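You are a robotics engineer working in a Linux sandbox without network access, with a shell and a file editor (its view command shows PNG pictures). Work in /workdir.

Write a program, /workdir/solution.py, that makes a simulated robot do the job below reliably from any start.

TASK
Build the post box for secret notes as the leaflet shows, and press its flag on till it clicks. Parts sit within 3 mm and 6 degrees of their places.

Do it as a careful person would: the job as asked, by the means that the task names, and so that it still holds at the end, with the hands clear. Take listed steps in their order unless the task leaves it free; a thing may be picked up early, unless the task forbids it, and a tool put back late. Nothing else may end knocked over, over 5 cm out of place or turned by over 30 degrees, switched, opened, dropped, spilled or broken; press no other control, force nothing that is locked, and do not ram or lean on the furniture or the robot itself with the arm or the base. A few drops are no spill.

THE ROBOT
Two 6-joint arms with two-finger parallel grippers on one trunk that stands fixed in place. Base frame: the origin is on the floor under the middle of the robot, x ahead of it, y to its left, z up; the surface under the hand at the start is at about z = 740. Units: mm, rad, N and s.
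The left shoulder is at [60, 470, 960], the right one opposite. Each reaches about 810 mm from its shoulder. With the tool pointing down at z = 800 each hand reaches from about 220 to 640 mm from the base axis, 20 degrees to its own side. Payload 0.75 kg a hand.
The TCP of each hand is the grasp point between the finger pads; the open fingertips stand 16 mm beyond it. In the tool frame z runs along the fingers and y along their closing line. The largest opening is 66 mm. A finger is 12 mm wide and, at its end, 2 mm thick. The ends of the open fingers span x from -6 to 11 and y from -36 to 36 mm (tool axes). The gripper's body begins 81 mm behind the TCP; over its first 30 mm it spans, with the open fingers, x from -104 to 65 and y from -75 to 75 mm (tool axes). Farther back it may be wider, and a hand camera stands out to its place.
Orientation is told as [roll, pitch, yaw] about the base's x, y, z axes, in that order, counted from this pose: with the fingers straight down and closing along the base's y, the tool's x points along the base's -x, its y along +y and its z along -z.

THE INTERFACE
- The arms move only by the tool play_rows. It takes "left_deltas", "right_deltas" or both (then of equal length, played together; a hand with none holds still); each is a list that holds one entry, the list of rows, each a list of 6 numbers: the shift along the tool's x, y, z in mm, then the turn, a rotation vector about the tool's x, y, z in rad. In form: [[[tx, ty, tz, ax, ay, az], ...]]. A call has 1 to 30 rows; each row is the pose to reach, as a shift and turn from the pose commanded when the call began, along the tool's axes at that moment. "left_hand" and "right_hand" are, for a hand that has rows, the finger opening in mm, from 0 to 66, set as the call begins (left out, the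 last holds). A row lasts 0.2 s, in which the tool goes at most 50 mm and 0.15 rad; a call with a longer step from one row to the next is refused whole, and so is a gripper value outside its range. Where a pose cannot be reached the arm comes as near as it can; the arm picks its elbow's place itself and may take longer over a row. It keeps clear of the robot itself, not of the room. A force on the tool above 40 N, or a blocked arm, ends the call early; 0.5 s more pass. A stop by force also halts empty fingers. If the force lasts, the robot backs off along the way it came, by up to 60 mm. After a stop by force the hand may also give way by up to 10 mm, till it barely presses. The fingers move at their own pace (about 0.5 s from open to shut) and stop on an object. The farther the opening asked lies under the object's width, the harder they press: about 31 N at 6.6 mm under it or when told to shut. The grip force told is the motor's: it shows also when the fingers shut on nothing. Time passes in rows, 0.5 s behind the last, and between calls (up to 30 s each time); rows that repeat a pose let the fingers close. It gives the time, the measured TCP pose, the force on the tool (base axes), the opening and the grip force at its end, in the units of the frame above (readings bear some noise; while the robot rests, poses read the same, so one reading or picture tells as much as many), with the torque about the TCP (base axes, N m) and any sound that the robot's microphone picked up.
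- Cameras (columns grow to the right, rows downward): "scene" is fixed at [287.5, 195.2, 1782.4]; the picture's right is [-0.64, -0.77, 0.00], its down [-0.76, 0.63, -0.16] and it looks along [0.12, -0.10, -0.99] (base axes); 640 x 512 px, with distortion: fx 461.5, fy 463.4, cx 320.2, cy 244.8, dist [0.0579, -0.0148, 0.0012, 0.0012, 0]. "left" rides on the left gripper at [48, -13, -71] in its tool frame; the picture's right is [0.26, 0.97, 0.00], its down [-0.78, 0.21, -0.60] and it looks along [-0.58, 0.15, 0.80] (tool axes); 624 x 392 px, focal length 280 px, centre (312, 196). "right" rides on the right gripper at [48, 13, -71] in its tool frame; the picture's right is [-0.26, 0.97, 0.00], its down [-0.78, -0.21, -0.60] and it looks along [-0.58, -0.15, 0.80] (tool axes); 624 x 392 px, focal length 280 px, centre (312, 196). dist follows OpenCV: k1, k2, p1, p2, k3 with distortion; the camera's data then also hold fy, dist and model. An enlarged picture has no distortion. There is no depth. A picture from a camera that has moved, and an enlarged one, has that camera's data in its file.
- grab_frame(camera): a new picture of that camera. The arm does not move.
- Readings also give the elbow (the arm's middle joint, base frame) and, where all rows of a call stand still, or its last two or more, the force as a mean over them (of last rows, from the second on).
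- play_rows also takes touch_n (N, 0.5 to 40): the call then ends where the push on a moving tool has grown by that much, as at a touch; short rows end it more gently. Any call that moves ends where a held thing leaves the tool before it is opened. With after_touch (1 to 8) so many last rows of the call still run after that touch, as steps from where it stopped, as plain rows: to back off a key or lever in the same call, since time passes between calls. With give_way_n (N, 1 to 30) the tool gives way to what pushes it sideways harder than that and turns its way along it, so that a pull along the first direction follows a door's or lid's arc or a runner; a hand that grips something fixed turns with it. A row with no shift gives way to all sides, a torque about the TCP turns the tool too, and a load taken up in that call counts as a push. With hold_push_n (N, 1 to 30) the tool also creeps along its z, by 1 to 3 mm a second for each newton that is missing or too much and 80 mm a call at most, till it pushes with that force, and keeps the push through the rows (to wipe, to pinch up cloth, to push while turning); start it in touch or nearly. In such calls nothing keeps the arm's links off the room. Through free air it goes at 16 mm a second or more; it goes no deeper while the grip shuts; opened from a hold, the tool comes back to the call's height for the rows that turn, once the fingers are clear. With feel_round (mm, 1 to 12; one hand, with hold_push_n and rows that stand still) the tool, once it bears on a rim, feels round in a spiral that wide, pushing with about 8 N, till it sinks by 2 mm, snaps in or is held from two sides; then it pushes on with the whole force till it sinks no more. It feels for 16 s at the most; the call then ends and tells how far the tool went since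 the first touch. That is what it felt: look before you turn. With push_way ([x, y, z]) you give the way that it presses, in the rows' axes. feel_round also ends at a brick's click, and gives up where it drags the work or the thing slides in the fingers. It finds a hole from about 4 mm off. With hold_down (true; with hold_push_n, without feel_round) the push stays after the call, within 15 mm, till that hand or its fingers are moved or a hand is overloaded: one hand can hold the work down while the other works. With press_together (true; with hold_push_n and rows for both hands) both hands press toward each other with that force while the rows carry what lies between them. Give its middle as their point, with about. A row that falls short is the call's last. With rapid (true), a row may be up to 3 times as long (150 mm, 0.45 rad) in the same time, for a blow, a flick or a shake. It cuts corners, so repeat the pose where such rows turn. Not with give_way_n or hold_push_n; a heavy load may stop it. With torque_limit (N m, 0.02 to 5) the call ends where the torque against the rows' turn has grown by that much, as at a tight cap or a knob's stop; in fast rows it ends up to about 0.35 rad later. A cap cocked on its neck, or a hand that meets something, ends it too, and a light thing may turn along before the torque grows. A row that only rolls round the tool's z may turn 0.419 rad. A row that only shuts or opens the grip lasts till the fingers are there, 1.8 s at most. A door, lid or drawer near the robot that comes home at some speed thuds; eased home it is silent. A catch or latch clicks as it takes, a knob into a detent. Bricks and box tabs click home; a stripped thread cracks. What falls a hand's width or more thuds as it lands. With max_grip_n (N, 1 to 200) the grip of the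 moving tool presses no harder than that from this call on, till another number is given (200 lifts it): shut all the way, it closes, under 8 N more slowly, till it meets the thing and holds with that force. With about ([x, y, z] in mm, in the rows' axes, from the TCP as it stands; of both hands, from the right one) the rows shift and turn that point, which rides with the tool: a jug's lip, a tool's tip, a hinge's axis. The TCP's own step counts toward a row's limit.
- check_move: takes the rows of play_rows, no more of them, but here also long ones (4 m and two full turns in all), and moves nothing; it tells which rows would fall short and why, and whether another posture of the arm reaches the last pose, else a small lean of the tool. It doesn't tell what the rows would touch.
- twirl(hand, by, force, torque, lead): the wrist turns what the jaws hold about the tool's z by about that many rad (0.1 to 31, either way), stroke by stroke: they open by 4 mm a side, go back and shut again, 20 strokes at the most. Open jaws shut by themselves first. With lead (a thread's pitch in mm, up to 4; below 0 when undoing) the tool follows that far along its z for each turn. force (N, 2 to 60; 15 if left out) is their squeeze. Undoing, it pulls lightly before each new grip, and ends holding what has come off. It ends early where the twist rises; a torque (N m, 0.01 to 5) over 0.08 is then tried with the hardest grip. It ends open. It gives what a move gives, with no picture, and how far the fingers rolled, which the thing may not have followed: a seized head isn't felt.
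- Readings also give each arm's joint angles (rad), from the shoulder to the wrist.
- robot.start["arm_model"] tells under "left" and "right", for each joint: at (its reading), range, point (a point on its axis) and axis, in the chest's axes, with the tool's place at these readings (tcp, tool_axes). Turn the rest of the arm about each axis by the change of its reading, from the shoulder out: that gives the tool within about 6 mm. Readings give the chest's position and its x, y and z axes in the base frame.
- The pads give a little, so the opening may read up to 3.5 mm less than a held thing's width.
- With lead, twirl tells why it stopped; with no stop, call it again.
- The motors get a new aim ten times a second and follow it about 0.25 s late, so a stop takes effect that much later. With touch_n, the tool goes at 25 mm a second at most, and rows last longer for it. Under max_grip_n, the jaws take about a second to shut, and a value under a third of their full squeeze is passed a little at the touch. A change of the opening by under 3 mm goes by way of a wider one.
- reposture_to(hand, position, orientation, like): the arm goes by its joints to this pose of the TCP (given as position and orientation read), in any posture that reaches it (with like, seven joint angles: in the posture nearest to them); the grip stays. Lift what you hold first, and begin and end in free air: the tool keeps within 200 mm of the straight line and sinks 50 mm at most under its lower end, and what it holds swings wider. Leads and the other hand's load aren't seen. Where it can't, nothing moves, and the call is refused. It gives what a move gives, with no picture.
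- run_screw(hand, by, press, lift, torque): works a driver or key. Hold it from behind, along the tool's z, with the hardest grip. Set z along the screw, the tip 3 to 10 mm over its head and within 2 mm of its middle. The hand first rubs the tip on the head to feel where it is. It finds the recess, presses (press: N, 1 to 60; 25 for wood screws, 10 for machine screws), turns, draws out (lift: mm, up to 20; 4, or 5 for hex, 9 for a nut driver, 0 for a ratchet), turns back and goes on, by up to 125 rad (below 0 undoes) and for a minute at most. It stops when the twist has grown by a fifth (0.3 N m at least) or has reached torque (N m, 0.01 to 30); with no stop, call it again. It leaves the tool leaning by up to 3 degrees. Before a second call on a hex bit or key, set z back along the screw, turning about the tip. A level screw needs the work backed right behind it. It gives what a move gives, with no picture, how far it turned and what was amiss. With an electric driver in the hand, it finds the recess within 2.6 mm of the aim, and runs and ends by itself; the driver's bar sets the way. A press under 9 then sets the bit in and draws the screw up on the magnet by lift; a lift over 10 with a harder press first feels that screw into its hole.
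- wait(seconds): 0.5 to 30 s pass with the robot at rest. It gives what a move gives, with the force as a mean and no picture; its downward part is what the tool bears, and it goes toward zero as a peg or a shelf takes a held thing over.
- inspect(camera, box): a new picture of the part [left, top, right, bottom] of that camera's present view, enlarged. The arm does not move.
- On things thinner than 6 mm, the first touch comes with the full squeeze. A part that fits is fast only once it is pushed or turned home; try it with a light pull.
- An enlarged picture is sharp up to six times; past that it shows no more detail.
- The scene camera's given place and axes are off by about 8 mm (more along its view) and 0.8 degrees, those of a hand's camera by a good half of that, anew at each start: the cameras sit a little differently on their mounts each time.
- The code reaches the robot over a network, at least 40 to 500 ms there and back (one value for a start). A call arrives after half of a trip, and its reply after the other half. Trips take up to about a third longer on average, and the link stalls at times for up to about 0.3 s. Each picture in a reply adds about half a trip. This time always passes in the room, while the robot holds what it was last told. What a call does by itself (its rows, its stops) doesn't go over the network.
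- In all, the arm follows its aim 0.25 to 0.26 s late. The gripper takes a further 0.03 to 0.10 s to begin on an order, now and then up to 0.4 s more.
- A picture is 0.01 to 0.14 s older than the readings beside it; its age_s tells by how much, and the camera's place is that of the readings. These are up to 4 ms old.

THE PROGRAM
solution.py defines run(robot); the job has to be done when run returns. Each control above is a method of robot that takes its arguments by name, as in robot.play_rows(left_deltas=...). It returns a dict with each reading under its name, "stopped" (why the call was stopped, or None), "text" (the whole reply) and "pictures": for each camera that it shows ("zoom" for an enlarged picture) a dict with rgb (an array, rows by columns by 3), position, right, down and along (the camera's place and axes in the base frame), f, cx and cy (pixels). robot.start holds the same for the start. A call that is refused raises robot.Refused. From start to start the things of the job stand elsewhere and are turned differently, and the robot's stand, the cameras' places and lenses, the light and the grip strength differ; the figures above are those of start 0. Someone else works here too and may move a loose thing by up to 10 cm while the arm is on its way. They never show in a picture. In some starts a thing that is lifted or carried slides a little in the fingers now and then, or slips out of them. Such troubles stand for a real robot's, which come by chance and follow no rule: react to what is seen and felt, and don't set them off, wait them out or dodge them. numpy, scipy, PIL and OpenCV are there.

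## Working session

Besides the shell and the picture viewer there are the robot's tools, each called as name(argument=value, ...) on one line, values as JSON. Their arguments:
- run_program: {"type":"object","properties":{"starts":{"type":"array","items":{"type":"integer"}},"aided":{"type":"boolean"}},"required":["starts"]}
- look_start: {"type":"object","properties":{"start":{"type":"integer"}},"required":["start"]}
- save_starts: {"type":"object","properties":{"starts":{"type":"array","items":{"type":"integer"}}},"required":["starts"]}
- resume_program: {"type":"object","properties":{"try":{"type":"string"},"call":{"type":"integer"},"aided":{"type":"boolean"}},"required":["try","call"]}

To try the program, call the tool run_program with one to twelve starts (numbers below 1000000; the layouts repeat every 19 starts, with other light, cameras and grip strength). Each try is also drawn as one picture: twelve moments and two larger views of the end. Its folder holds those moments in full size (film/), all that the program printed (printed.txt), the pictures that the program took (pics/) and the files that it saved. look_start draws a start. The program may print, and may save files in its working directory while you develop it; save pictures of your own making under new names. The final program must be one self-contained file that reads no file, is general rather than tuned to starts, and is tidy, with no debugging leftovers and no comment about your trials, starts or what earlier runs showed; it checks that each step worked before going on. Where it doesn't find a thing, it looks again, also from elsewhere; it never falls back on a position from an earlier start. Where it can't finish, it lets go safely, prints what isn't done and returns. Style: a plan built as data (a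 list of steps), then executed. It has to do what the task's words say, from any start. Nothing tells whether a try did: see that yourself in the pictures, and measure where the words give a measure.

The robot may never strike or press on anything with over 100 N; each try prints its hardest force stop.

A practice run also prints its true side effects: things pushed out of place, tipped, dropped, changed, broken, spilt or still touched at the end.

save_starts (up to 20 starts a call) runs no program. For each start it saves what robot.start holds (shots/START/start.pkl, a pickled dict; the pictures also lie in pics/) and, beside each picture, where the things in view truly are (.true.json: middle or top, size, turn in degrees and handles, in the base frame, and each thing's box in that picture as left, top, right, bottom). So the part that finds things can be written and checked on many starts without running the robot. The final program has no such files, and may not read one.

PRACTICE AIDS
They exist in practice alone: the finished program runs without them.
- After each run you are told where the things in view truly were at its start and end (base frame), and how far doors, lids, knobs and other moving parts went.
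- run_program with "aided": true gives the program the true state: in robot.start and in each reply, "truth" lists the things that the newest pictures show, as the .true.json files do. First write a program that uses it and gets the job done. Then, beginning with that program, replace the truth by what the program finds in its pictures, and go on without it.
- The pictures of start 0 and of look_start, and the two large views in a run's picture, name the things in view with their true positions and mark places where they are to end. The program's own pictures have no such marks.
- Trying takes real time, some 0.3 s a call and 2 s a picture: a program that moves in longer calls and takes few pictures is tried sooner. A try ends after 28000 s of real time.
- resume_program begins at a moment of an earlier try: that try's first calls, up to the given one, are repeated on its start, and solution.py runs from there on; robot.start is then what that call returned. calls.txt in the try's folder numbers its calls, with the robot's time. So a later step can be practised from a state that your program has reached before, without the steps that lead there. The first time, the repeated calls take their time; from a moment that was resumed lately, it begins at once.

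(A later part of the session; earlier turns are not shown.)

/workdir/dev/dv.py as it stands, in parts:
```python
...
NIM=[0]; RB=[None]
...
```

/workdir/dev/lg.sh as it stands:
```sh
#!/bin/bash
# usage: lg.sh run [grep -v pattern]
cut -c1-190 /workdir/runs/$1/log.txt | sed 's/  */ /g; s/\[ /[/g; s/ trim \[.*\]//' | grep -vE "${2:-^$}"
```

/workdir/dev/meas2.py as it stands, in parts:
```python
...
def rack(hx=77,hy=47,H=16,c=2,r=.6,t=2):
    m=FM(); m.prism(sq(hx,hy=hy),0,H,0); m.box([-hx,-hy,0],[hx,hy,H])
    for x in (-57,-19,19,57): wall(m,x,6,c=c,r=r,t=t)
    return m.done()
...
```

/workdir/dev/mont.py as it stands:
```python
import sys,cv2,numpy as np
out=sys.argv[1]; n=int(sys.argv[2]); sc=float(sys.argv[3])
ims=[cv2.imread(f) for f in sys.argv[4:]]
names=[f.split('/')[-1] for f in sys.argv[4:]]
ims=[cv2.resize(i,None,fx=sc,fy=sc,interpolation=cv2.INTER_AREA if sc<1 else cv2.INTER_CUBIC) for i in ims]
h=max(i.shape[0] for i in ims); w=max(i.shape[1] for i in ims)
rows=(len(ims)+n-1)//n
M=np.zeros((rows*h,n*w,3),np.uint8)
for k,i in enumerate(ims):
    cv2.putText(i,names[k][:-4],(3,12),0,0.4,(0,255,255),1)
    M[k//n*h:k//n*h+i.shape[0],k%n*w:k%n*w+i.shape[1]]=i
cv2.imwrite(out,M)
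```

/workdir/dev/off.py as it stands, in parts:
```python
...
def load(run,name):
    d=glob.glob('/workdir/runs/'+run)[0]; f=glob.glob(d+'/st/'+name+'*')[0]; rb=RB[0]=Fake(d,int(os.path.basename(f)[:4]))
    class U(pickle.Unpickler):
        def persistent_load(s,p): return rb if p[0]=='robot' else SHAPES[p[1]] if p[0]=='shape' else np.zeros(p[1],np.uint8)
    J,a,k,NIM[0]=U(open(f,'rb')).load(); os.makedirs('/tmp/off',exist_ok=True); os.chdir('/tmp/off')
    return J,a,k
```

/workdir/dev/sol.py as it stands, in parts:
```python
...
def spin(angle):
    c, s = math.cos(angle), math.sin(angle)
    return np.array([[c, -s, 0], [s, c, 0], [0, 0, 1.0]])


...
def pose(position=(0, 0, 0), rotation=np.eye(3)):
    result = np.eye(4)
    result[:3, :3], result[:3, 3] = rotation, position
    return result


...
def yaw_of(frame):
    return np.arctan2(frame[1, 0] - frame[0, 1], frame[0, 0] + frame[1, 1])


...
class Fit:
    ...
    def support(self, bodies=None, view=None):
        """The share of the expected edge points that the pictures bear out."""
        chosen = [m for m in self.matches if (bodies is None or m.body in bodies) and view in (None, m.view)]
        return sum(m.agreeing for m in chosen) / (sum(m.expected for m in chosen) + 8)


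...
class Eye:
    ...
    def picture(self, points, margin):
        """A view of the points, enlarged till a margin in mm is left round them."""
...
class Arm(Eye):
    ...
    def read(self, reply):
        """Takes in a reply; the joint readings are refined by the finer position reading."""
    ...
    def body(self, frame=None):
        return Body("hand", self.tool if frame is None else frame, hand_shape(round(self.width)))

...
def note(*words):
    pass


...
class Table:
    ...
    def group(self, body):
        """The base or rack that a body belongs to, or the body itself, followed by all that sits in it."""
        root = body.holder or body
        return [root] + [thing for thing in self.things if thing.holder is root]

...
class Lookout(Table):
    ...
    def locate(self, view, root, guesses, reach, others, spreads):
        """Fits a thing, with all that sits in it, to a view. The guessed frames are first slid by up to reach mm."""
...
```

View /workdir/dev/m0.png

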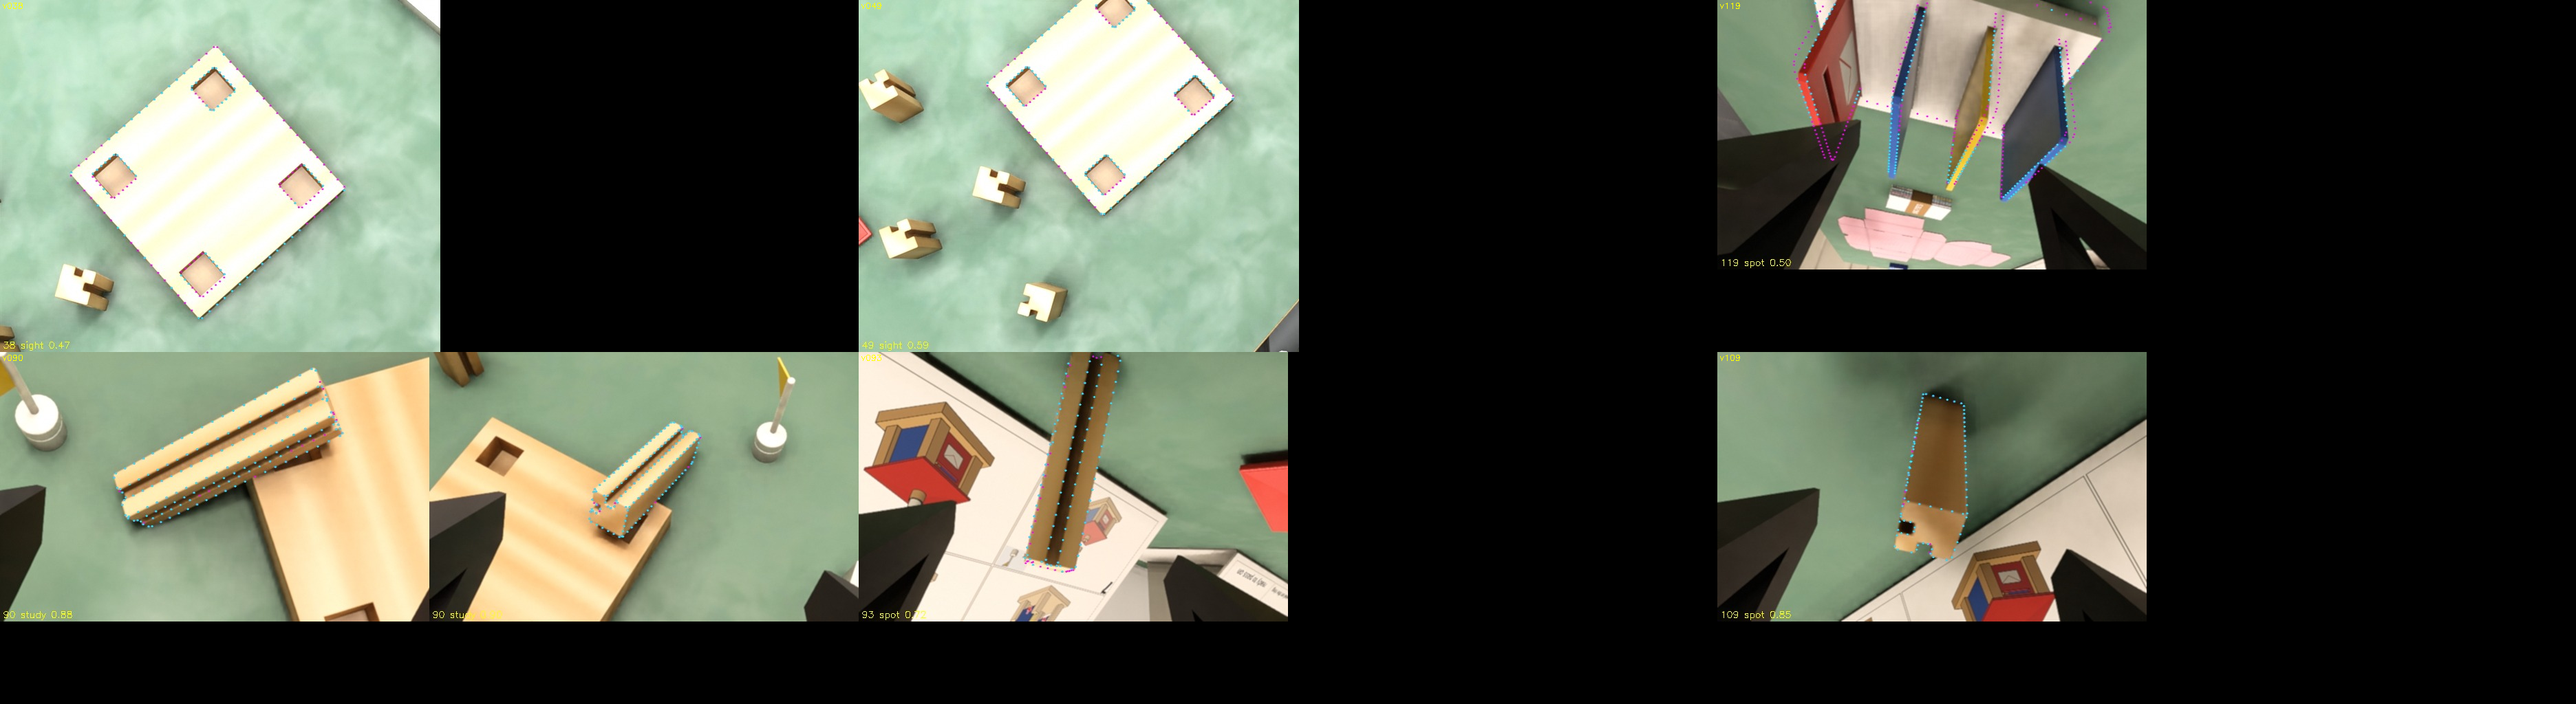

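```bash
cd /workdir/runs/037_start137; grep -n inspect calls.txt | sed -n 1,200p | awk '$1 ~ /:?1(5[89]|6[0-9])$/ || 1' | head -0; ls pics | grep zoom | sed -n 118,140p | tr '\n' ' '; sed -n 155,172p calls.txt; ls
```

```text
101_zoom.png 102_zoom.json 102_zoom.png 104_zoom.json 104_zoom.png 105_zoom.json 105_zoom.png 106_zoom.json 106_zoom.png 107_zoom.json 107_zoom.png 108_zoom.json 108_zoom.png 109_zoom.json 109_zoom.png 110_zoom.json 110_zoom.png 111_zoom.json 111_zoom.png 113_zoom.json 113_zoom.png 114_zoom.json 114_zoom.png 155 255.4 s inspect
156 256.3 s inspect
157 257.6 s inspect
158 261.9 s play_rows
159 262.1 s inspect
160 269.0 s play_rows
161 273.2 s play_rows
162 273.4 s inspect
163 281.6 s play_rows
164 284.9 s play_rows
165 285.0 s inspect
166 292.3 s play_rows
167 296.8 s play_rows
168 296.9 s inspect
169 298.7 s play_rows
170 299.5 s play_rows
171 300.6 s play_rows
172 303.5 s play_rows
calls.txt
film
film.png
log.txt
pics
printed.txt
solution.py
st
v001.jpg
v002.jpg
v003.jpg
v004.jpg
v005.jpg
v006.jpg
v007.jpg
v008.jpg
v009.jpg
v010.jpg
v011.jpg
v012.jpg
v013.jpg
v014.jpg
v015.jpg
v016.jpg
v017.jpg
v018.jpg
v019.jpg
v020.jpg
v021.jpg
v022.jpg
v023.jpg
v024.jpg
v025.jpg
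v026.jpg
v027.jpg
v028.jpg
v029.jpg
v030.jpg
v031.jpg
v032.jpg
v033.jpg
v034.jpg
v035.jpg
v036.jpg
v037.jpg
v038.jpg
v039.jpg
v040.jpg
v041.jpg
v042.jpg
v043.jpg
v044.jpg
v045.jpg
v046.jpg
v047.jpg
v048.jpg
v049.jpg
v050.jpg
v051.jpg
v052.jpg
v053.jpg
v054.jpg
v055.jpg
v056.jpg
v057.jpg
v058.jpg
v059.jpg
v060.jpg
v061.jpg
v062.jpg
v063.jpg
v064.jpg
v065.jpg
v066.jpg
v067.jpg
v068.jpg
v069.jpg
v070.jpg
v071.jpg
v072.jpg
v073.jpg
v074.jpg
v075.jpg
v076.jpg
v077.jpg
v078.jpg
v079.jpg
v080.jpg
v081.jpg
v082.jpg
v083.jpg
v084.jpg
v085.jpg
v086.jpg
v087.jpg
v088.jpg
v089.jpg
v090.jpg
v091.jpg
v092.jpg
v093.jpg
v094.jpg
v095.jpg
v096.jpg
v097.jpg
v098.jpg
v099.jpg
v100.jpg
v101.jpg
v102.jpg
v103.jpg
v104.jpg
v105.jpg
v106.jpg
v107.jpg
v108.jpg
v109.jpg
v110.jpg
v111.jpg
v112.jpg
v113.jpg
v114.jpg
v115.jpg
v116.jpg
v117.jpg
v118.jpg
v119.jpg
v120.jpg
v121.jpg
v122.jpg
v123.jpg
v124.jpg
v125.jpg
v126.jpg
v127.jpg
v128.jpg
v129.jpg
v130.jpg
v131.jpg
v132.jpg
v133.jpg
v134.jpg
v135.jpg
v136.jpg
v137.jpg
v138.jpg
v139.jpg
```

```bash
cd /workdir/runs/037_start137; cat > /tmp/pic.py <<'E'
import sys,glob,os
d=sys.argv[1]
calls=[int(l.split()[0]) for l in open(d+'/calls.txt') if l.split()[-1:]==['inspect']]
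pics=sorted(glob.glob(d+'/pics/*_zoom.png'),key=lambda f:int(os.path.basename(f).split('_')[0]))
m=dict(zip(calls,pics)); print(' '.join(m[int(c)] for c in sys.argv[2:]))
E
python /workdir/dev/mont.py /workdir/dev/m0.png 2 1.3 $(python /tmp/pic.py . 159 162 168 294); grep -v "^ *$" printed.txt | head -30 | cut -c1-400
```

```text
(no output)
```

View /workdir/dev/m0.png

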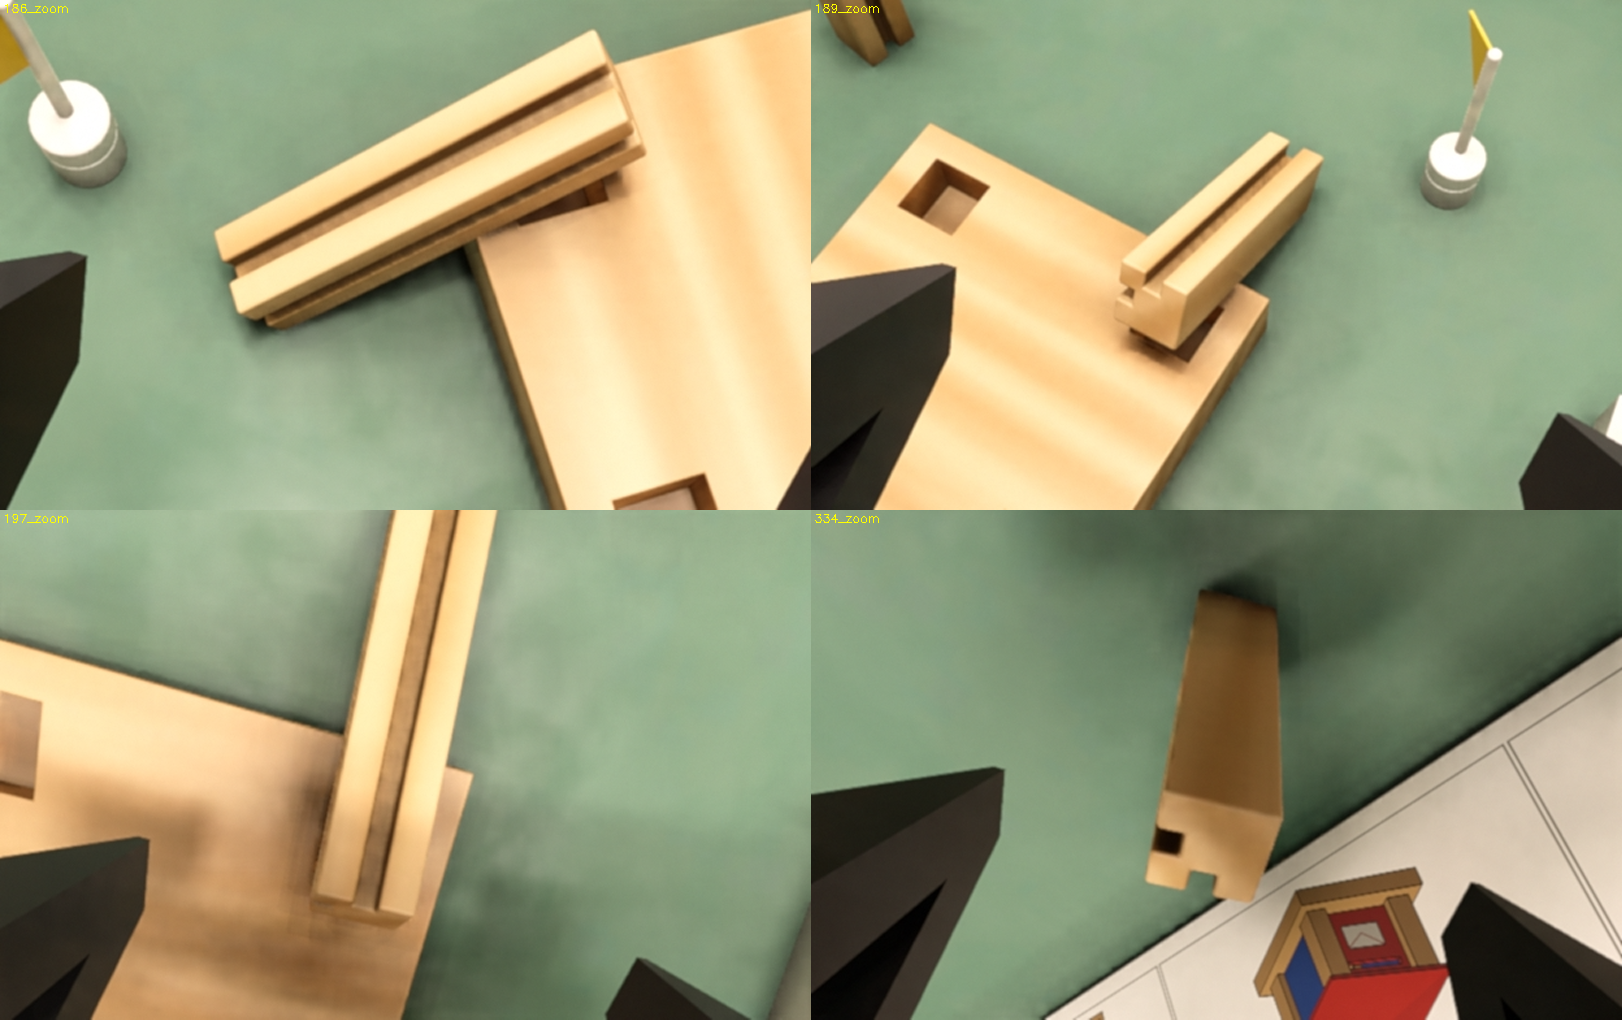

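```bash
cd /workdir; ls runs/037_start137/st | grep spot | tail -6; cat > /tmp/t6.py <<'E'
exec(open('/workdir/dev/off.py').read())
J,a,k=load('037_start137','0349_spot')
arm,part=a; rack=part.holder
print(rack.position,np.degrees(yaw_of(rack.frame)))
view = arm.picture(np.vstack([body.corners for body in J.group(part)]), 20)
was=rack.frame
for reach in (18,30,40):
  for yaws in ((0,),(0,-.06,.06)):
    fit=J.locate(view,rack,[was@pose(rotation=spin(y)) for y in yaws],reach,[*J.things,arm.body()],((10,10,1),(0.004,0.004,0.15)))
    print(reach,yaws,fit.support(),rack.position,np.degrees(yaw_of(rack.frame)))
note(fit,'x'); print(NIM)
E
python /tmp/t6.py; ls shots | head -30; python - <<'E'
import pickle
L=pickle.load(open('/workdir/dev/layouts.pkl','rb')); print(type(L)); 
try: print(L[137%19])
except Exception as e: print(e)
E
```

```text
0331_spot.pkl
0349_spot.pkl
0358_spot.pkl
0367_spot.pkl
0377_spot.pkl
0387_spot.pkl
[377.99 -97.68 740.  ] -3.0277589695782927
18 (0,) 0.49586776859504134 [ 383.48 -101.63  740.94] -1.4830587739427645
18 (0, -0.06, 0.06) 0.67828418230563 [ 383.7  -108.31  739.19] -1.378165232777743
30 (0,) 0.49586776859504134 [ 383.48 -101.74  740.99] -1.4945530286594142
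30 (0, -0.06, 0.06) 0.6301369863013698 [ 383.32 -104.05  740.68] -0.7018787532566582
40 (0,) 0.5302197802197802 [ 383.36 -102.72  740.68] -1.6106475540091707
40 (0, -0.06, 0.06) 0.8594594594594595 [ 383.57 -108.59  740.14] -0.6793158898139572
 350     0 v119 x 0.86
[119]
0
1
10
11
12
13
14
15
16
17
18
2
3
4
5
6
7
8
9
<class 'dict'>
[{'name': 'post box base', 'centre': [392.0, 116.0, 750.0], 'size': [124.0, 124.0, 20.0], 'yaw': 83.0, 'tilt': 0, 'foot_top_z': [740.0, 760.0], 'box': [201, 19, 318, 148]}, {'name': 'grooved post', 'centre': [422.0, 282.0, 785.0], 'size': [20.0, 20.0, 90.0], 'yaw': -116.0, 'tilt': 0, 'foot_top_z': [740.0, 830.0], 'box': [359, 124, 392, 173]}, {'name': 'grooved post', 'centre': [327.0, 253.0, 785.0], 'size': [20.0, 20.0, 90.0], 'yaw': 25.0, 'tilt': 0, 'foot_top_z': [740.0, 830.0], 'box': [363, 50, 398, 94]}, {'name': 'grooved post', 'centre': [498.0, 220.0, 785.0], 'size': [20.0, 20.0, 90.0], 'yaw': -109.0, 'tilt': 0, 'foot_top_z': [740.0, 830.0], 'box': [307, 160, 328, 210]}, {'name': 'grooved post', 'centre': [400.0, 217.0, 785.0], 'size': [20.0, 20.0, 90.0], 'yaw': -153.0, 'tilt': 0, 'foot_top_z': [740.0, 830.0], 'box': [321, 101, 344, 148]}, {'name': 'slotted wall', 'centre': [328.0, -105.0, 783.0], 'size': [73.0, 4.0, 75.0], 'yaw': -90.0, 'tilt': 0, 'foot_top_z': [746.0, 821.0], 'box': [30, 0, 57, 2]}, {'name': 'plywood wall', 'centre': [404.0, -105.0, 783.0], 'size': [73.0, 4.0, 75.0], 'yaw': -90.0, 'tilt': 0, 'foot_top_z': [746.0, 821.0], 'box': [0, 55, 103, 89]}, {'name': 'plywood wall', 'centre': [366.0, -105.0, 783.0], 'size': [73.0, 4.0, 75.0], 'yaw': -90.0, 'tilt': 0, 'foot_top_z': [746.0, 821.0], 'box': [0, 17, 95, 49]}, {'name': 'plywood wall', 'centre': [442.0, -105.0, 783.0], 'size': [73.0, 4.0, 75.0], 'yaw': -90.0, 'tilt': 0, 'foot_top_z':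 [746.0, 821.0], 'box': [4, 87, 110, 123]}, {'name': 'post box roof', 'centre': [518.0, 350.0, 765.0], 'size': [116.0, 116.0, 50.0], 'yaw': -99.0, 'tilt': 0, 'foot_top_z': [740.0, 790.0], 'box': [342, 159, 436, 222]}, {'name': 'flag', 'centre': [528.0, 17.0, 769.0], 'size': [18.0, 35.0, 59.0], 'yaw': -62.0, 'tilt': 0, 'foot_top_z': [740.0, 799.0]}, {'name': 'note bundle', 'centre': [395.0, -345.0, 748.0], 'size': [86.0, 49.0, 17.0], 'yaw': -6.0, 'tilt': 0, 'foot_top_z': [740.0, 757.0]}, {'name': 'stick-on wax seal', 'centre': [412.0, 505.0, 787.0], 'size': [46.0, 46.0, 4.0], 'yaw': -90.0, 'tilt': 0, 'foot_top_z': [785.0, 789.0], 'box': [504, 155, 538, 182]}]
```

```bash
cd /workdir; dev/lg.sh 037_start139 "sight|fallen" | sed -n 1,50p; for r in 036_start122 036_start129 037_start136; do echo == $r; dev/lg.sh $r "sight|fallen|gauge" | grep -B12 -A2 -E "at the base|missed the base|come along" | cut -c1-150; done
```

```text
 9 8 walls ['red wall', 'blue wall', 'yellow wall', 'blue wall']
 19 8 v014 clutter 769
 56 118 misfits [0.71 0.58 0.97 1.5 2.01 1.48 1.5 1. 1.5 2.04 1.27 1.14 1.51 0.72] [423.6 10.54 740. ] -0.5935053811588833
 66 124 v024 clutter 747
 69 143 v025 spot 0.83 0.83 [303.74 -59.13 742.19] -0.4
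 72 148 r down [0.51 -0.5 -0.66 -0.27 -0.16 0. ] F [0.1 0.9 1.3] w 34.2
 73 150 r closed [0.11 -0.37 -1.02 -0.15 0.04 0.19] F [-0.1 -1.6 4.6] w 16.7
 79 167 r put [468.68 -338.97 766.32] F [-1.7 0. 6. ] w 16.7
 80 169 r put [469.02 -338.89 766.39] F [-4.1 -1.7 10.2] w 16.7
 81 171 r put [469.31 -338.9 766.31] F [-5.2 -1.6 15.5] w 16.7
 82 173 r put [470.11 -338.7 765.99] F [-6.8 -2.1 19.7] w 16.7
 83 174 r put [471.15 -338.55 766.08] F [-7.8 -2.8 22. ] w 16.7
 84 176 r put [472.16 -338.22 765.77] F [-10. -2.6 24.8] w 16.7
 85 178 r put [474.22 -337.95 764.31] F [-12.3 -3.9 27.8] w 16.8
 call 86 play_rows STOPPED stopped in row 1 (right hand): the force on the tool passed its limit at 40 N (the readings are from after the stop); the commanded pose is now the measured one
stand the first post in the base: the right arm was stopped: stopped in row 1 (right hand): the force on the tool passed its limit at 40 N (the readings are from after the stop); the command
 99 187 v034 clutter 746
 99 187 slide right [423.56 10.53 -1.58] [323.63 -64.43 -1.38] [57.15 -40.5 16. ] 0.02
 101 210 v035 spot 0.84 0.84 [424.2 10.34 739.99] -0.3
 110 233 r down [-0.31 -1.17 1.04 -0.47 -0.08 0.19] F [-1.3 -2.2 4.1] w 19.7
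 111 235 r closed [-0.12 -0.7 1.03 -0.36 -0.12 -0.07] F [-1.6 -3.5 4.2] w 9.4
 113 246 r slid [1.67 -2.79 1.42 -0.19 -0.15 -0.6 ] F [2.7 3.7 -2.8] w 9.4
 117 252 v036 spot 0.92 0.92 [326.37 -68.21 739.52] -0.3
 117 252 build right post 0.02 [279.47 26.49 740. ] [-42. 42. 6.] [0. 0. 62.] 10.0
 120 268 v037 spot 0.87 0.87 [281.26 26.81 741.64] -0.0
 128 278 r down [0.24 -0.93 0.28 -0.18 0.14 -0. ] F [-1.5 -1.7 -1.3] w 36.1
 129 280 r closed [0.27 0.16 0.89 0.05 0.09 -0.01] F [0.1 0.6 0.3] w 19.3
 134 291 v038 gauge part [0.79, 0.81] box [0.89, 0.75] (0, 12) base [325.68 -67.08 741.19] -79.86
 137 299 r sink [1.74 0.87 22.76 0.16 -0.11 0.09] F [-1.4 -1.8 1.4] w 19.3
 138 301 r sink [1.3 0.54 22.66 0.15 0.04 0.16] F [-0.6 -0.5 0.3] w 19.3
 140 301 v039 gauge part [0.72, 0.76] box [0.88, 0.74] (0, 5.0) base [325.74 -68.22 739.59] -79.97
 140 301 r ready [0.97 -0.6 24.5 -0.23 0.17 0.09] F [-0.6 -0.5 0.3] w 19.3
 141 306 r sink [1.36 -0.23 19.98 -0.1 0.06 0.05] F [-1.5 -2.5 0.4] w 19.3
 142 308 r sink [0.59 -0.5 16.85 -0.14 0.15 -0.03] F [-1.5 -1.3 0.1] w 19.3
 143 310 r sink [-0.18 -1.2 16.55 -0.27 0.3 -0.06] F [-0.9 -1.2 0.3] w 19.3
 144 313 r sink [-0.32 -0.76 13.73 -0.23 0.3 -0.13] F [0.2 -1.9 3. ] w 19.3
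 145 316 r sink [-0.52 -0.5 12.59 -0.05 0.6 -0.1 ] F [0.5 0.5 9.6] w 19.3
 147 316 v040 gauge part [0.76, 0.72] box [0.82, 0.69] (0, 5.0) base [325.35 -68.09 739.39] -80.15
 147 316 r tried [-0.25 0.16 13.14 0.25 0.55 0.36] F [0.5 0.5 9.6] w 19.3 13.3
 150 324 r sink [0.24 0.21 24.57 0.41 0.22 0.11] F [-1.4 -1.2 0.8] w 19.3
 151 326 r sink [-0.06 0.18 24.06 0.35 0.3 0.07] F [1.1 -0.2 0.3] w 19.3
 153 326 v041 gauge part [0.79, 0.79] box [0.89, 0.73] (0, 5.0) base [324.63 -70. 739.77] -80.41
 153 326 r ready [-1.11 -2.18 23.25 0.4 0.09 0.36] F [1.1 -0.2 0.3] w 19.3
 154 330 r sink [1.64 0.76 16.25 1.01 -0.39 0.42] F [-1.5 -1.3 0.4] w 19.3
 155 331 r sink [-0.13 0.19 16.39 0.86 -0.09 0.12] F [-0.6 -1.4 0.2] w 19.3
 156 334 r sink [-0.53 -0.43 14.69 0.76 0.01 -0.02] F [-0.8 -0.9 0.9] w 19.3
 157 338 r sink [-1.58 -0.99 13.79 0.58 0.24 -0.1 ] F [-1.1 -3.1 8.4] w 19.3
 159 338 v042 gauge part [0.81, 0.72] box [0.89, 0.73] (0, 5.0) base [324.44 -70.11 739.45] -80.39
 159 338 r tried [-1.83 -1.16 14.45 0.23 0.58 -0.2 ] F [-1.1 -3.1 8.4] w 19.3 14.6
 163 348 r sink [0.25 0.38 25.76 -0.05 -0.08 -0.18] F [0.8 0.7 0.9] w 19.3
== 036_start122
 10 9 walls ['yellow wall', 'yellow wall', 'yellow wall', 'yellow wall']
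 16 9 v011 clutter 985
 21 28 walls ['yellow wall', 'yellow wall', 'yellow wall', 'yellow wall']
 26 42 walls ['yellow wall', 'yellow wall', 'yellow wall', 'yellow wall']
 31 56 walls ['yellow wall', 'yellow wall', 'yellow wall', 'yellow wall']
 36 70 walls ['yellow wall', 'yellow wall', 'yellow wall', 'yellow wall']
 43 85 walls ['red wall', 'blue wall', 'yellow wall', 'blue wall']
 79 186 misfits [0.58 0.66 0.72 0.52 0.67 0.22 0.5 0.87 0.56 0.61 1.95 1.32 0.42 0.85] [510.78 -122.99 740. ] -29.13847256405112
 90 194 v026 clutter 940
 90 194 slide right [510.77 -122.92 1.06] [348.35 -85.5 1.66] [-40.5 57.15 16. ] 0.02
 92 208 v027 spot 0.83 0.83 [508.65 -123.09 739.56] 0.2
 99 232 r down [1.7 2.23 8.72 0.2 -0.58 -0.22] F [-6.6 -7.2 19.3] w 19.7
stand the first post in the base: the fingers met something at the base
 112 240 v037 clutter 938
 112 240 build right post 0.69 [375.53 56.49 740. ] [42. -42. 6.] [0. 0. 62.] 10.0
== 036_start129
 8 8 walls ['red wall', 'blue wall', 'yellow wall', 'blue wall']
 14 8 v009 clutter 907
 49 106 misfits [0.8 1.03 0.44 1.47 1.37 1.23 0.69 0.29 1.31 0.37 1.17 0.57 0.59 0.56] [514.2 -101.65 740. ] -20.533828626075888
 60 115 v018 clutter 922
 60 115 slide right [514.2 -101.69 -0.36] [376.78 -89.2 0.04] [-57.15 -40.5 16. ] 0.02
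 63 135 v019 spot 0.82 0.82 [513.54 -101.98 740.44] 0.0
 71 158 r down [-1.23 -0.42 -2.53 -0.38 0.25 -0.34] F [0. -1. 0.6] w 20.2
 72 160 r closed [-1.02 -0.6 -2.83 -0.42 0.15 -0.28] F [0.5 -0.5 0.9] w 0.0
stand the first post in the base: the fingers missed the base
 86 173 v029 clutter 924
 86 173 slide right [593.35 -54.92 -1.9 ] [380.92 -92.38 -1.5 ] [57.15 -40.5 16. ] 0.28
== 037_start136
 363 819 r sink [-0.4 -1.27 12.59 0.05 -0.58 -0.08] F [1.9 1.7 1.9] w 3.0
 364 821 r sink [-0.52 -1.38 5.35 0.03 -0.5 -0.14] F [2.7 0.2 1. ] w 3.0
 365 823 r sink [-0.51 -1.33 1.3 0.14 -0.44 -0.35] F [1.3 -1. 2.1] w 3.0
 366 825 r sink [-0.48 -1.19 -2.14 0.42 -0.66 -0.3 ] F [3.2 -0.2 1.5] w 3.0
 367 828 r sink [0.18 -1.3 -3.57 0.37 -0.81 -0.24] F [1. -0.3 6.8] w 3.0
 371 832 v064 examine 0.82 0.69 0.76 [0.2 -0.13 -1.19] [0.18 -0.23 0.03]
 371 832 slide left [331.92 23.19 0.01] [369.38 -26.77 0.8 ] [42. 42. 68.] 0.32
 375 852 v065 spot 0.90 0.81 [329.39 24.44 739.51] 0.1
 382 862 l down [-0.37 -0.13 -1.11 -0.04 0.16 0.11] F [0.1 -0.4 -1.3] w 35.9
 383 863 l closed [0.09 0.03 -0.76 0.08 -0.03 -0.02] F [0.7 0.4 0.4] w 19.5
 387 884 l slid [2.23 0.85 2.32 0.14 -0.24 -0. ] F [2.9 0.3 5.4] w 19.5
 391 890 v066 spot 0.53 0.23 [364.04 -25.67 740.85] -2.5
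slide the second blue wall in at the other side: the base did not come along
 397 895 v071 clutter 993
 397 895 build right blue wall 0.15 [504.01 -243.91 746. ] [0. 42. 20.] [0. 0. 61.] 10.0
```

```bash
cd /workdir; grep -l "left the tool" runs/0[23]*/log.txt | while read f; do echo "$f: $(grep -c ' build ' <(sed '/left the tool/q' $f)) builds, $(grep -c ' closed ' <(sed '/left the tool/q' $f)) grips; $(grep -m1 'left the tool' $f | cut -c1-80)"; done; ls runs | sed 's/_.*//' | sort | uniq -c | tail -14 | tr '\n' ' '; grep -c "walls \[" runs/037*/log.txt | tr '\n' ' '; grep -h "gauge" runs/03[67]*/log.txt | grep -oE "\(-?[0-9.]+, [0-9.]+\)" | sort | uniq -c
```

```text
runs/028_start9/log.txt: 4 builds, 4 grips;    call 199 play_rows STOPPED stopped in row 23 (left hand): the held thing left
runs/036_start121/log.txt: 2 builds, 3 grips;    call 136 play_rows STOPPED stopped in row 1 (left hand): the held thing left 
runs/036_start126/log.txt: 4 builds, 5 grips;    call 205 play_rows STOPPED stopped in row 12 (left hand): the held thing left
runs/036_start127/log.txt: 3 builds, 5 grips;    call 188 play_rows STOPPED stopped in row 12 (left hand): the held thing left
runs/037_start137/log.txt: 1 builds, 1 grips;    call 122 play_rows STOPPED stopped in row 3 (left hand): the held thing left 
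      1 024       1 025       2 026       1 027       1 028       1 029       1 030       1 031       4 032       1 033       6 034       6 035      12 036      12 037 runs/037_start121/log.txt:3 runs/037_start126/log.txt:1 runs/037_start127/log.txt:1 runs/037_start130/log.txt:1 runs/037_start131/log.txt:1 runs/037_start133/log.txt:1 runs/037_start134/log.txt:1 runs/037_start135/log.txt:2 runs/037_start136/log.txt:1 runs/037_start137/log.txt:1 runs/037_start138/log.txt:1 runs/037_start139/log.txt:1       3 (-0.15, 14)
    200 (0, 12)
      1 (0, 14)
     28 (0, 30)
    523 (0, 5.0)
      1 (0.15, 14)
```

```bash
cd /workdir/runs/037_start139; python /workdir/dev/mont.py /workdir/dev/m0.png 3 1 v024.jpg v034.jpg ../036_start122/v011.jpg; /workdir/dev/lg.sh 036_start122 | sed -n 1,12p;  /workdir/dev/lg.sh 037_start139 | sed -n 42,56p
```

```text
 6 9 v001 sight 0.84 scene base [519.48 -124.27 737.47] -28.5
 7 9 v002 sight 0.26 scene rack [450.37 490.52 730.81] -2.0
 8 9 v003 sight 0.29 scene rack [531.95 527.71 742.87] 90.4
 9 9 v004 sight 0.57 scene rack [167.41 75.19 739.5 ] 0.4
 10 9 walls ['yellow wall', 'yellow wall', 'yellow wall', 'yellow wall']
 11 9 v005 sight 0.90 scene roof [580.94 74.11 738.7 ] 31.5
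 12 9 v006 sight 0.87 scene post [370.05 167.94 732.4 ] -5.0
 13 9 v007 sight 0.91 scene post [326.92 26.85 736.21] -71.4
 14 9 v008 sight 0.91 scene post [381.74 54.56 737.37] -75.4
 15 9 v009 sight 0.93 scene post [421.39 127.22 736.63] -152.7
 16 9 v010 sight 0.75 scene flag [307.66 -285.64 747.38] -59.0
 16 9 v011 clutter 985
 94 187 v029 sight 0.90 scene post [381.65 229.55 746.16] -18.1
 95 187 v030 sight 0.82 scene post [346.87 117.91 745.95] 174.0
 96 187 v031 sight 0.80 scene post [279.37 26.56 741.34] -99.7
 97 187 v032 sight 0.90 scene post [504.64 116.9 737.37] -58.9
 98 187 v033 sight 0.77 scene flag [472.99 -333.77 754.42] -89.0
 99 187 v034 clutter 746
 99 187 slide right [423.56 10.53 -1.58] [323.63 -64.43 -1.38] [57.15 -40.5 16. ] 0.02
 101 210 v035 spot 0.84 0.84 [424.2 10.34 739.99] -0.3
 110 233 r down [-0.31 -1.17 1.04 -0.47 -0.08 0.19] F [-1.3 -2.2 4.1] w 19.7
 111 235 r closed [-0.12 -0.7 1.03 -0.36 -0.12 -0.07] F [-1.6 -3.5 4.2] w 9.4
 113 246 r slid [1.67 -2.79 1.42 -0.19 -0.15 -0.6 ] F [2.7 3.7 -2.8] w 9.4
 117 252 v036 spot 0.92 0.92 [326.37 -68.21 739.52] -0.3
 117 252 build right post 0.02 [279.47 26.49 740. ] [-42. 42. 6.] [0. 0. 62.] 10.0
 120 268 v037 spot 0.87 0.87 [281.26 26.81 741.64] -0.0
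 128 278 r down [0.24 -0.93 0.28 -0.18 0.14 -0. ] F [-1.5 -1.7 -1.3] w 36.1
```

View /workdir/dev/m0.png

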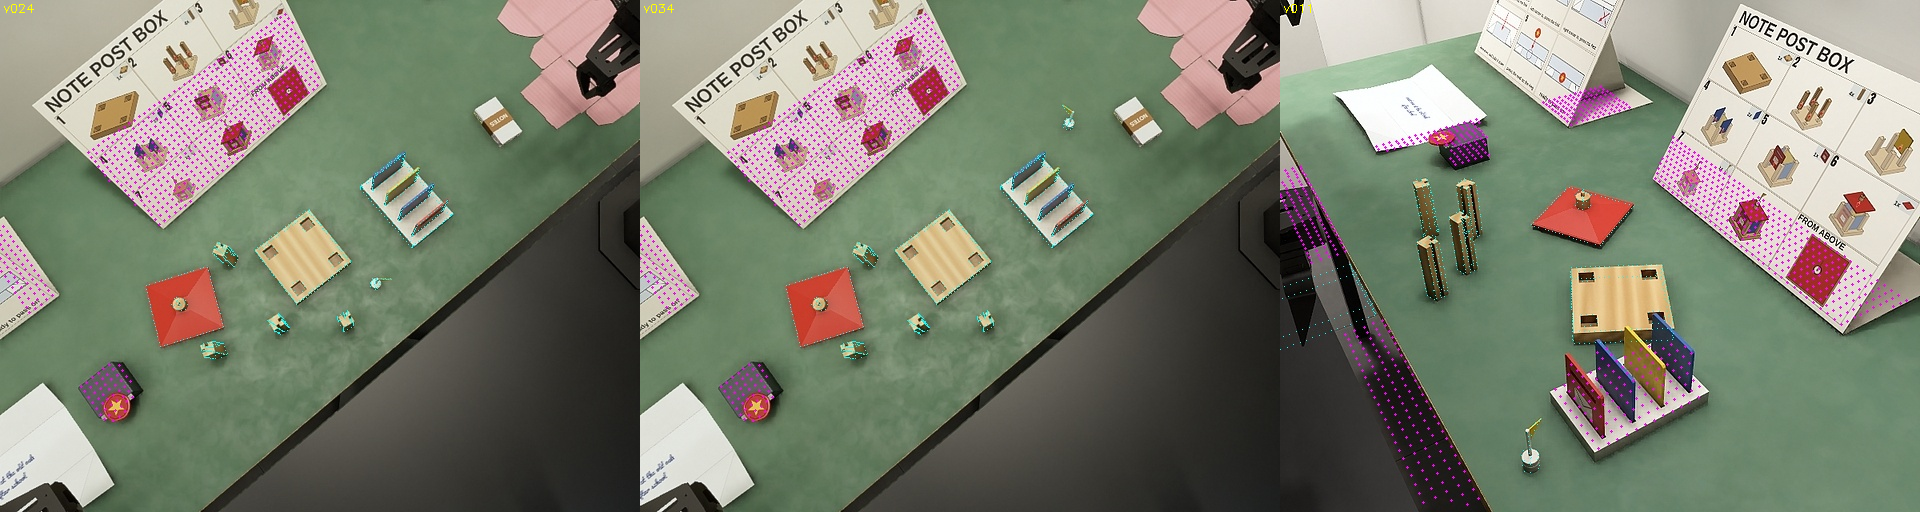

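```bash
cd /workdir; for r in 036_start122 037_start136; do echo == $r; dev/lg.sh $r | sed -n '/build .* flag/,$p' | cut -c1-150; done; grep -h "examine" runs/03[67]*/log.txt | wc -l; for f in runs/03[67]*/log.txt; do sed -n '/build .* flag/,$p' $f | grep examine | tail -1 | sed 's/  */ /g' | cut -d' ' -f6- ; done
```

```text
== 036_start122
 485 1057 build right flag 0.81 [300.79 -274.73 740. ] [0. 0. 132.] [0. 0. 13.5] 0.0
 488 1069 v089 spot 0.79 0.79 [298.34 -271.57 741.45] -0.1
 492 1075 r down [-0.51 -0.12 -0.34 0.09 -0.02 0.03] F [-0.3 0.2 1.8] w 33.7
 493 1077 r closed [-0.65 0.11 -0.88 0.26 -0.05 -0.19] F [0. 0. 5.3] w 16.5
 498 1090 v090 gauge part [0.77, 0.65] box [0.86, 0.84] (0, 12) base [339.02 2.73 740.83] -176.94
 502 1099 r sink [-0.54 -0.02 19.17 0.05 0.09 -0.04] F [0.6 0.9 0.9] w 16.5
 503 1101 r sink [-0.37 1.3 14.85 0.34 0. -0.07] F [0.5 0.7 1. ] w 16.5
 505 1101 v091 gauge part [0.83, 0.68] box [0.85, 0.83] (0, 5.0) base [339.03 3.5 740.91] -177.0
 505 1101 r ready [-1.29 1.29 14.75 0.25 0.25 -1.01] F [0.5 0.7 1. ] w 16.5
 506 1105 r sink [-0.41 0.24 13.9 0.13 -0.09 -0.53] F [0.2 1.9 1.6] w 16.5
 507 1107 r sink [-0.26 -0.02 11.12 0.04 -0.04 -0.16] F [0.5 0.2 1.1] w 16.5
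 508 1109 r sink [-0.05 -0.15 10.73 0. -0.09 0.12] F [0.8 1. 0.4] w 16.5
 509 1112 r sink [-0.54 0.03 5.03 0.11 0.08 0.2 ] F [0. -0.6 1.6] w 16.5
 510 1113 r sink [-0.48 0.25 3.84 0.18 0.16 0.22] F [-1.4 -0.3 0.5] w 16.5
 512 1113 v092 gauge part [0.76, 0.68] box [0.85, 0.83] (0, 5.0) base [338.92 3.56 740.88] -176.92
 512 1113 r tried [-0.3 -0.01 3.62 0.04 0.26 -0.73] F [-1.4 -0.3 0.5] w 16.5 3.6
 call 513 play_rows heard: snap
 513 1118 r sink [0.6 -0.73 0.09 -0.16 -0.03 -0.6 ] F [0.8 1.6 1.9] w 16.5
 517 1122 v093 examine 0.87 0.84 0.88 [-0.97 0.28 0.77] [-0.38 0.13 2.88]
The post box is built.
real time 1196 cpu 158
== 037_start136
 511 1164 build right flag 0.03 [588.36 -332.39 740. ] [0. 0. 132.] [0. 0. 13.5] 10.0
 515 1180 v087 spot 0.67 0.67 [591.31 -340.06 741.01] 0.9
 519 1187 r down [1. -0.35 1.06 -0. 0.18 -0.03] F [-1.2 -0.6 0.1] w 33.8
 520 1189 r closed [1.13 -0.01 1.21 -0.02 0.19 0.13] F [-2.9 -0.9 0.5] w 16.8
 525 1201 v088 gauge part [0.23, 0.65] box [0.76, 0.73] (0, 30) base [368.34 -27.11 738.74] 42.22
 528 1213 r sink [0.09 0.48 19.42 0.12 -0.05 -0.24] F [-0.2 0.5 1.3] w 16.8
 529 1215 r sink [-0.19 -0.48 17.05 -0.16 0.1 -0.32] F [0.6 0.2 1.6] w 16.8
 531 1215 v089 gauge part [0.34, 0.74] box [0.68, 0.77] (0, 5.0) base [369.21 -26.51 738.96] 42.34
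 531 1215 r ready [0.1 -2.24 17.44 -3.62 -2.27 -3.18] F [0.6 0.2 1.6] w 16.8
 532 1221 r sink [0.75 -2.34 12.79 -3.55 -2.6 -1.57] F [-0.7 0.2 0.9] w 16.8
 533 1222 r sink [0.52 -0.22 12.05 -3.08 -2.6 -1.54] F [0.1 0.7 -0.5] w 16.8
 534 1224 r sink [0.76 0.47 11.33 -2.88 -2.57 -1.58] F [-0.2 -0.6 2.5] w 16.8
 535 1228 r sink [0.44 2.25 11.02 -2.4 -2.46 -1.6 ] F [-0.3 -1. 5.4] w 16.8
 536 1233 r sink [-0.47 4.39 10.8 -1.89 -1.93 -1.81] F [0.2 0.3 13.8] w 16.8
 538 1233 v090 gauge part [0.4, 0.74] box [0.73, 0.77] (0, 5.0) base [370.27 -26.28 739.21] 42.4
 538 1233 r tried [-0.31 2.69 10.57 -1.02 -0.96 1.18] F [0.2 0.3 13.8] w 16.8 10.7
 543 1247 r sink [-0.06 -0.05 17.72 0.13 -0.08 0.38] F [0.4 -1.4 1.2] w 16.8
 544 1248 r sink [0.45 -1.02 15.67 -0.24 -0.2 0.28] F [-0.2 -0.2 0.6] w 16.8
 546 1248 v091 gauge part [0.33, 0.68] box [0.58, 0.77] (0, 5.0) base [371.22 -24.64 739.15] 42.42
 546 1248 r ready [0.57 -0.48 15.58 -0.92 -0.5 1.03] F [-0.2 -0.2 0.6] w 16.8
 547 1253 r sink [1.01 -0.13 14.48 -0.94 -0.45 0.59] F [-0.6 -0.7 1.3] w 16.8
 548 1255 r sink [0.67 1.69 12.53 -0.62 -0.27 -0.1 ] F [0.2 -0.5 1.2] w 16.8
 549 1258 r sink [-1.07 1.72 10.54 -0.57 0.2 -0.22] F [0.3 1.2 5.5] w 16.8
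 550 1261 r sink [-0.83 1.35 10.31 -0.62 0.18 -0.23] F [0. 0.7 6.8] w 16.8
 call 551 play_rows heard: snap
 551 1266 r sink [-0.59 2.08 3.36 -0.21 0.06 -0.03] F [0.6 1.4 4.9] w 16.8
 553 1266 v092 gauge part [0.35, 0.7] box [0.67, 0.8] (0, 5.0) base [371.93 -24.69 739.27] 42.4
 553 1266 r tried [-2.17 2.6 1.57 1.91 1.85 -0.12] F [0.6 1.4 4.9] w 16.8 1.8
 557 1273 v093 examine 0.79 0.74 0.72 [1.12 -0.81 0.54] [1.82 0.56 -0.67]
The post box is built.
real time 1597 cpu 202
210
0.82 0.72 0.74 [0.8 0.16 0.82] [-0.07 -0.05 0.06]
0.85 0.75 0.74 [0.16 1.02 0.76] [-0.17 0.37 0.06]
0.81 0.76 0.78 [-0.12 -0.27 0.7 ] [-0.15 0.05 -0.92]
0.86 0.75 0.76 [1.16 0.44 0.62] [ 0.34 0.28 -0.44]
0.88 0.73 0.79 [-0.66 -0.44 0.83] [0.19 0.17 0.47]
0.87 0.84 0.88 [-0.97 0.28 0.77] [-0.38 0.13 2.88]
0.84 0.79 0.78 [ 0.18 -0.13 0.91] [ 0.21 0.21 -1.26]
0.87 0.81 0.83 [-0.29 -0.41 0.56] [-0.11 0.03 -1.4 ]
0.88 0.82 0.82 [-0.07 -0.03 0.5 ] [ 0.21 -0.17 -0.04]
0.89 0.8 0.83 [-0.01 0.41 0.76] [ 0.22 -0.14 -0.54]
0.81 0.72 0.7 [ 0.19 -0.9 0.06] [ 0.23 0.37 -1.84]
0.78 0.76 0.78 [-0.73 0.78 1.14] [-0.65 -0.12 0.62]
0.81 0.74 0.72 [0.5 0.2 0.26] [0.96 0.31 0.92]
0.83 0.78 0.76 [0.43 0.06 0.49] [ 0.26 0.45 -0.54]
0.87 0.79 0.79 [ 0.43 -0.21 0.13] [0.12 0.08 0. ]
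0.87 0.8 0.83 [ 0.22 -0.07 0.93] [-0.24 0.14 2.43]
0.79 0.74 0.72 [ 1.12 -0.81 0.54] [ 1.82 0.56 -0.67]
0.82 0.75 0.73 [-0.17 -0.4 0.27] [ 1.13 0.54 -0.16]
0.84 0.75 0.76 [-0.18 -0.44 0.51] [ 0.85 0.02 -0.79]
```

```bash
cd /workdir/runs; python /workdir/dev/mont.py /workdir/dev/m0.png 2 0.8 037_start136/v087.jpg 037_start136/v088.jpg 037_start136/v093.jpg 036_start122/v089.jpg 036_start122/v092.jpg 036_start122/v093.jpg
```

```text
(no output)
```

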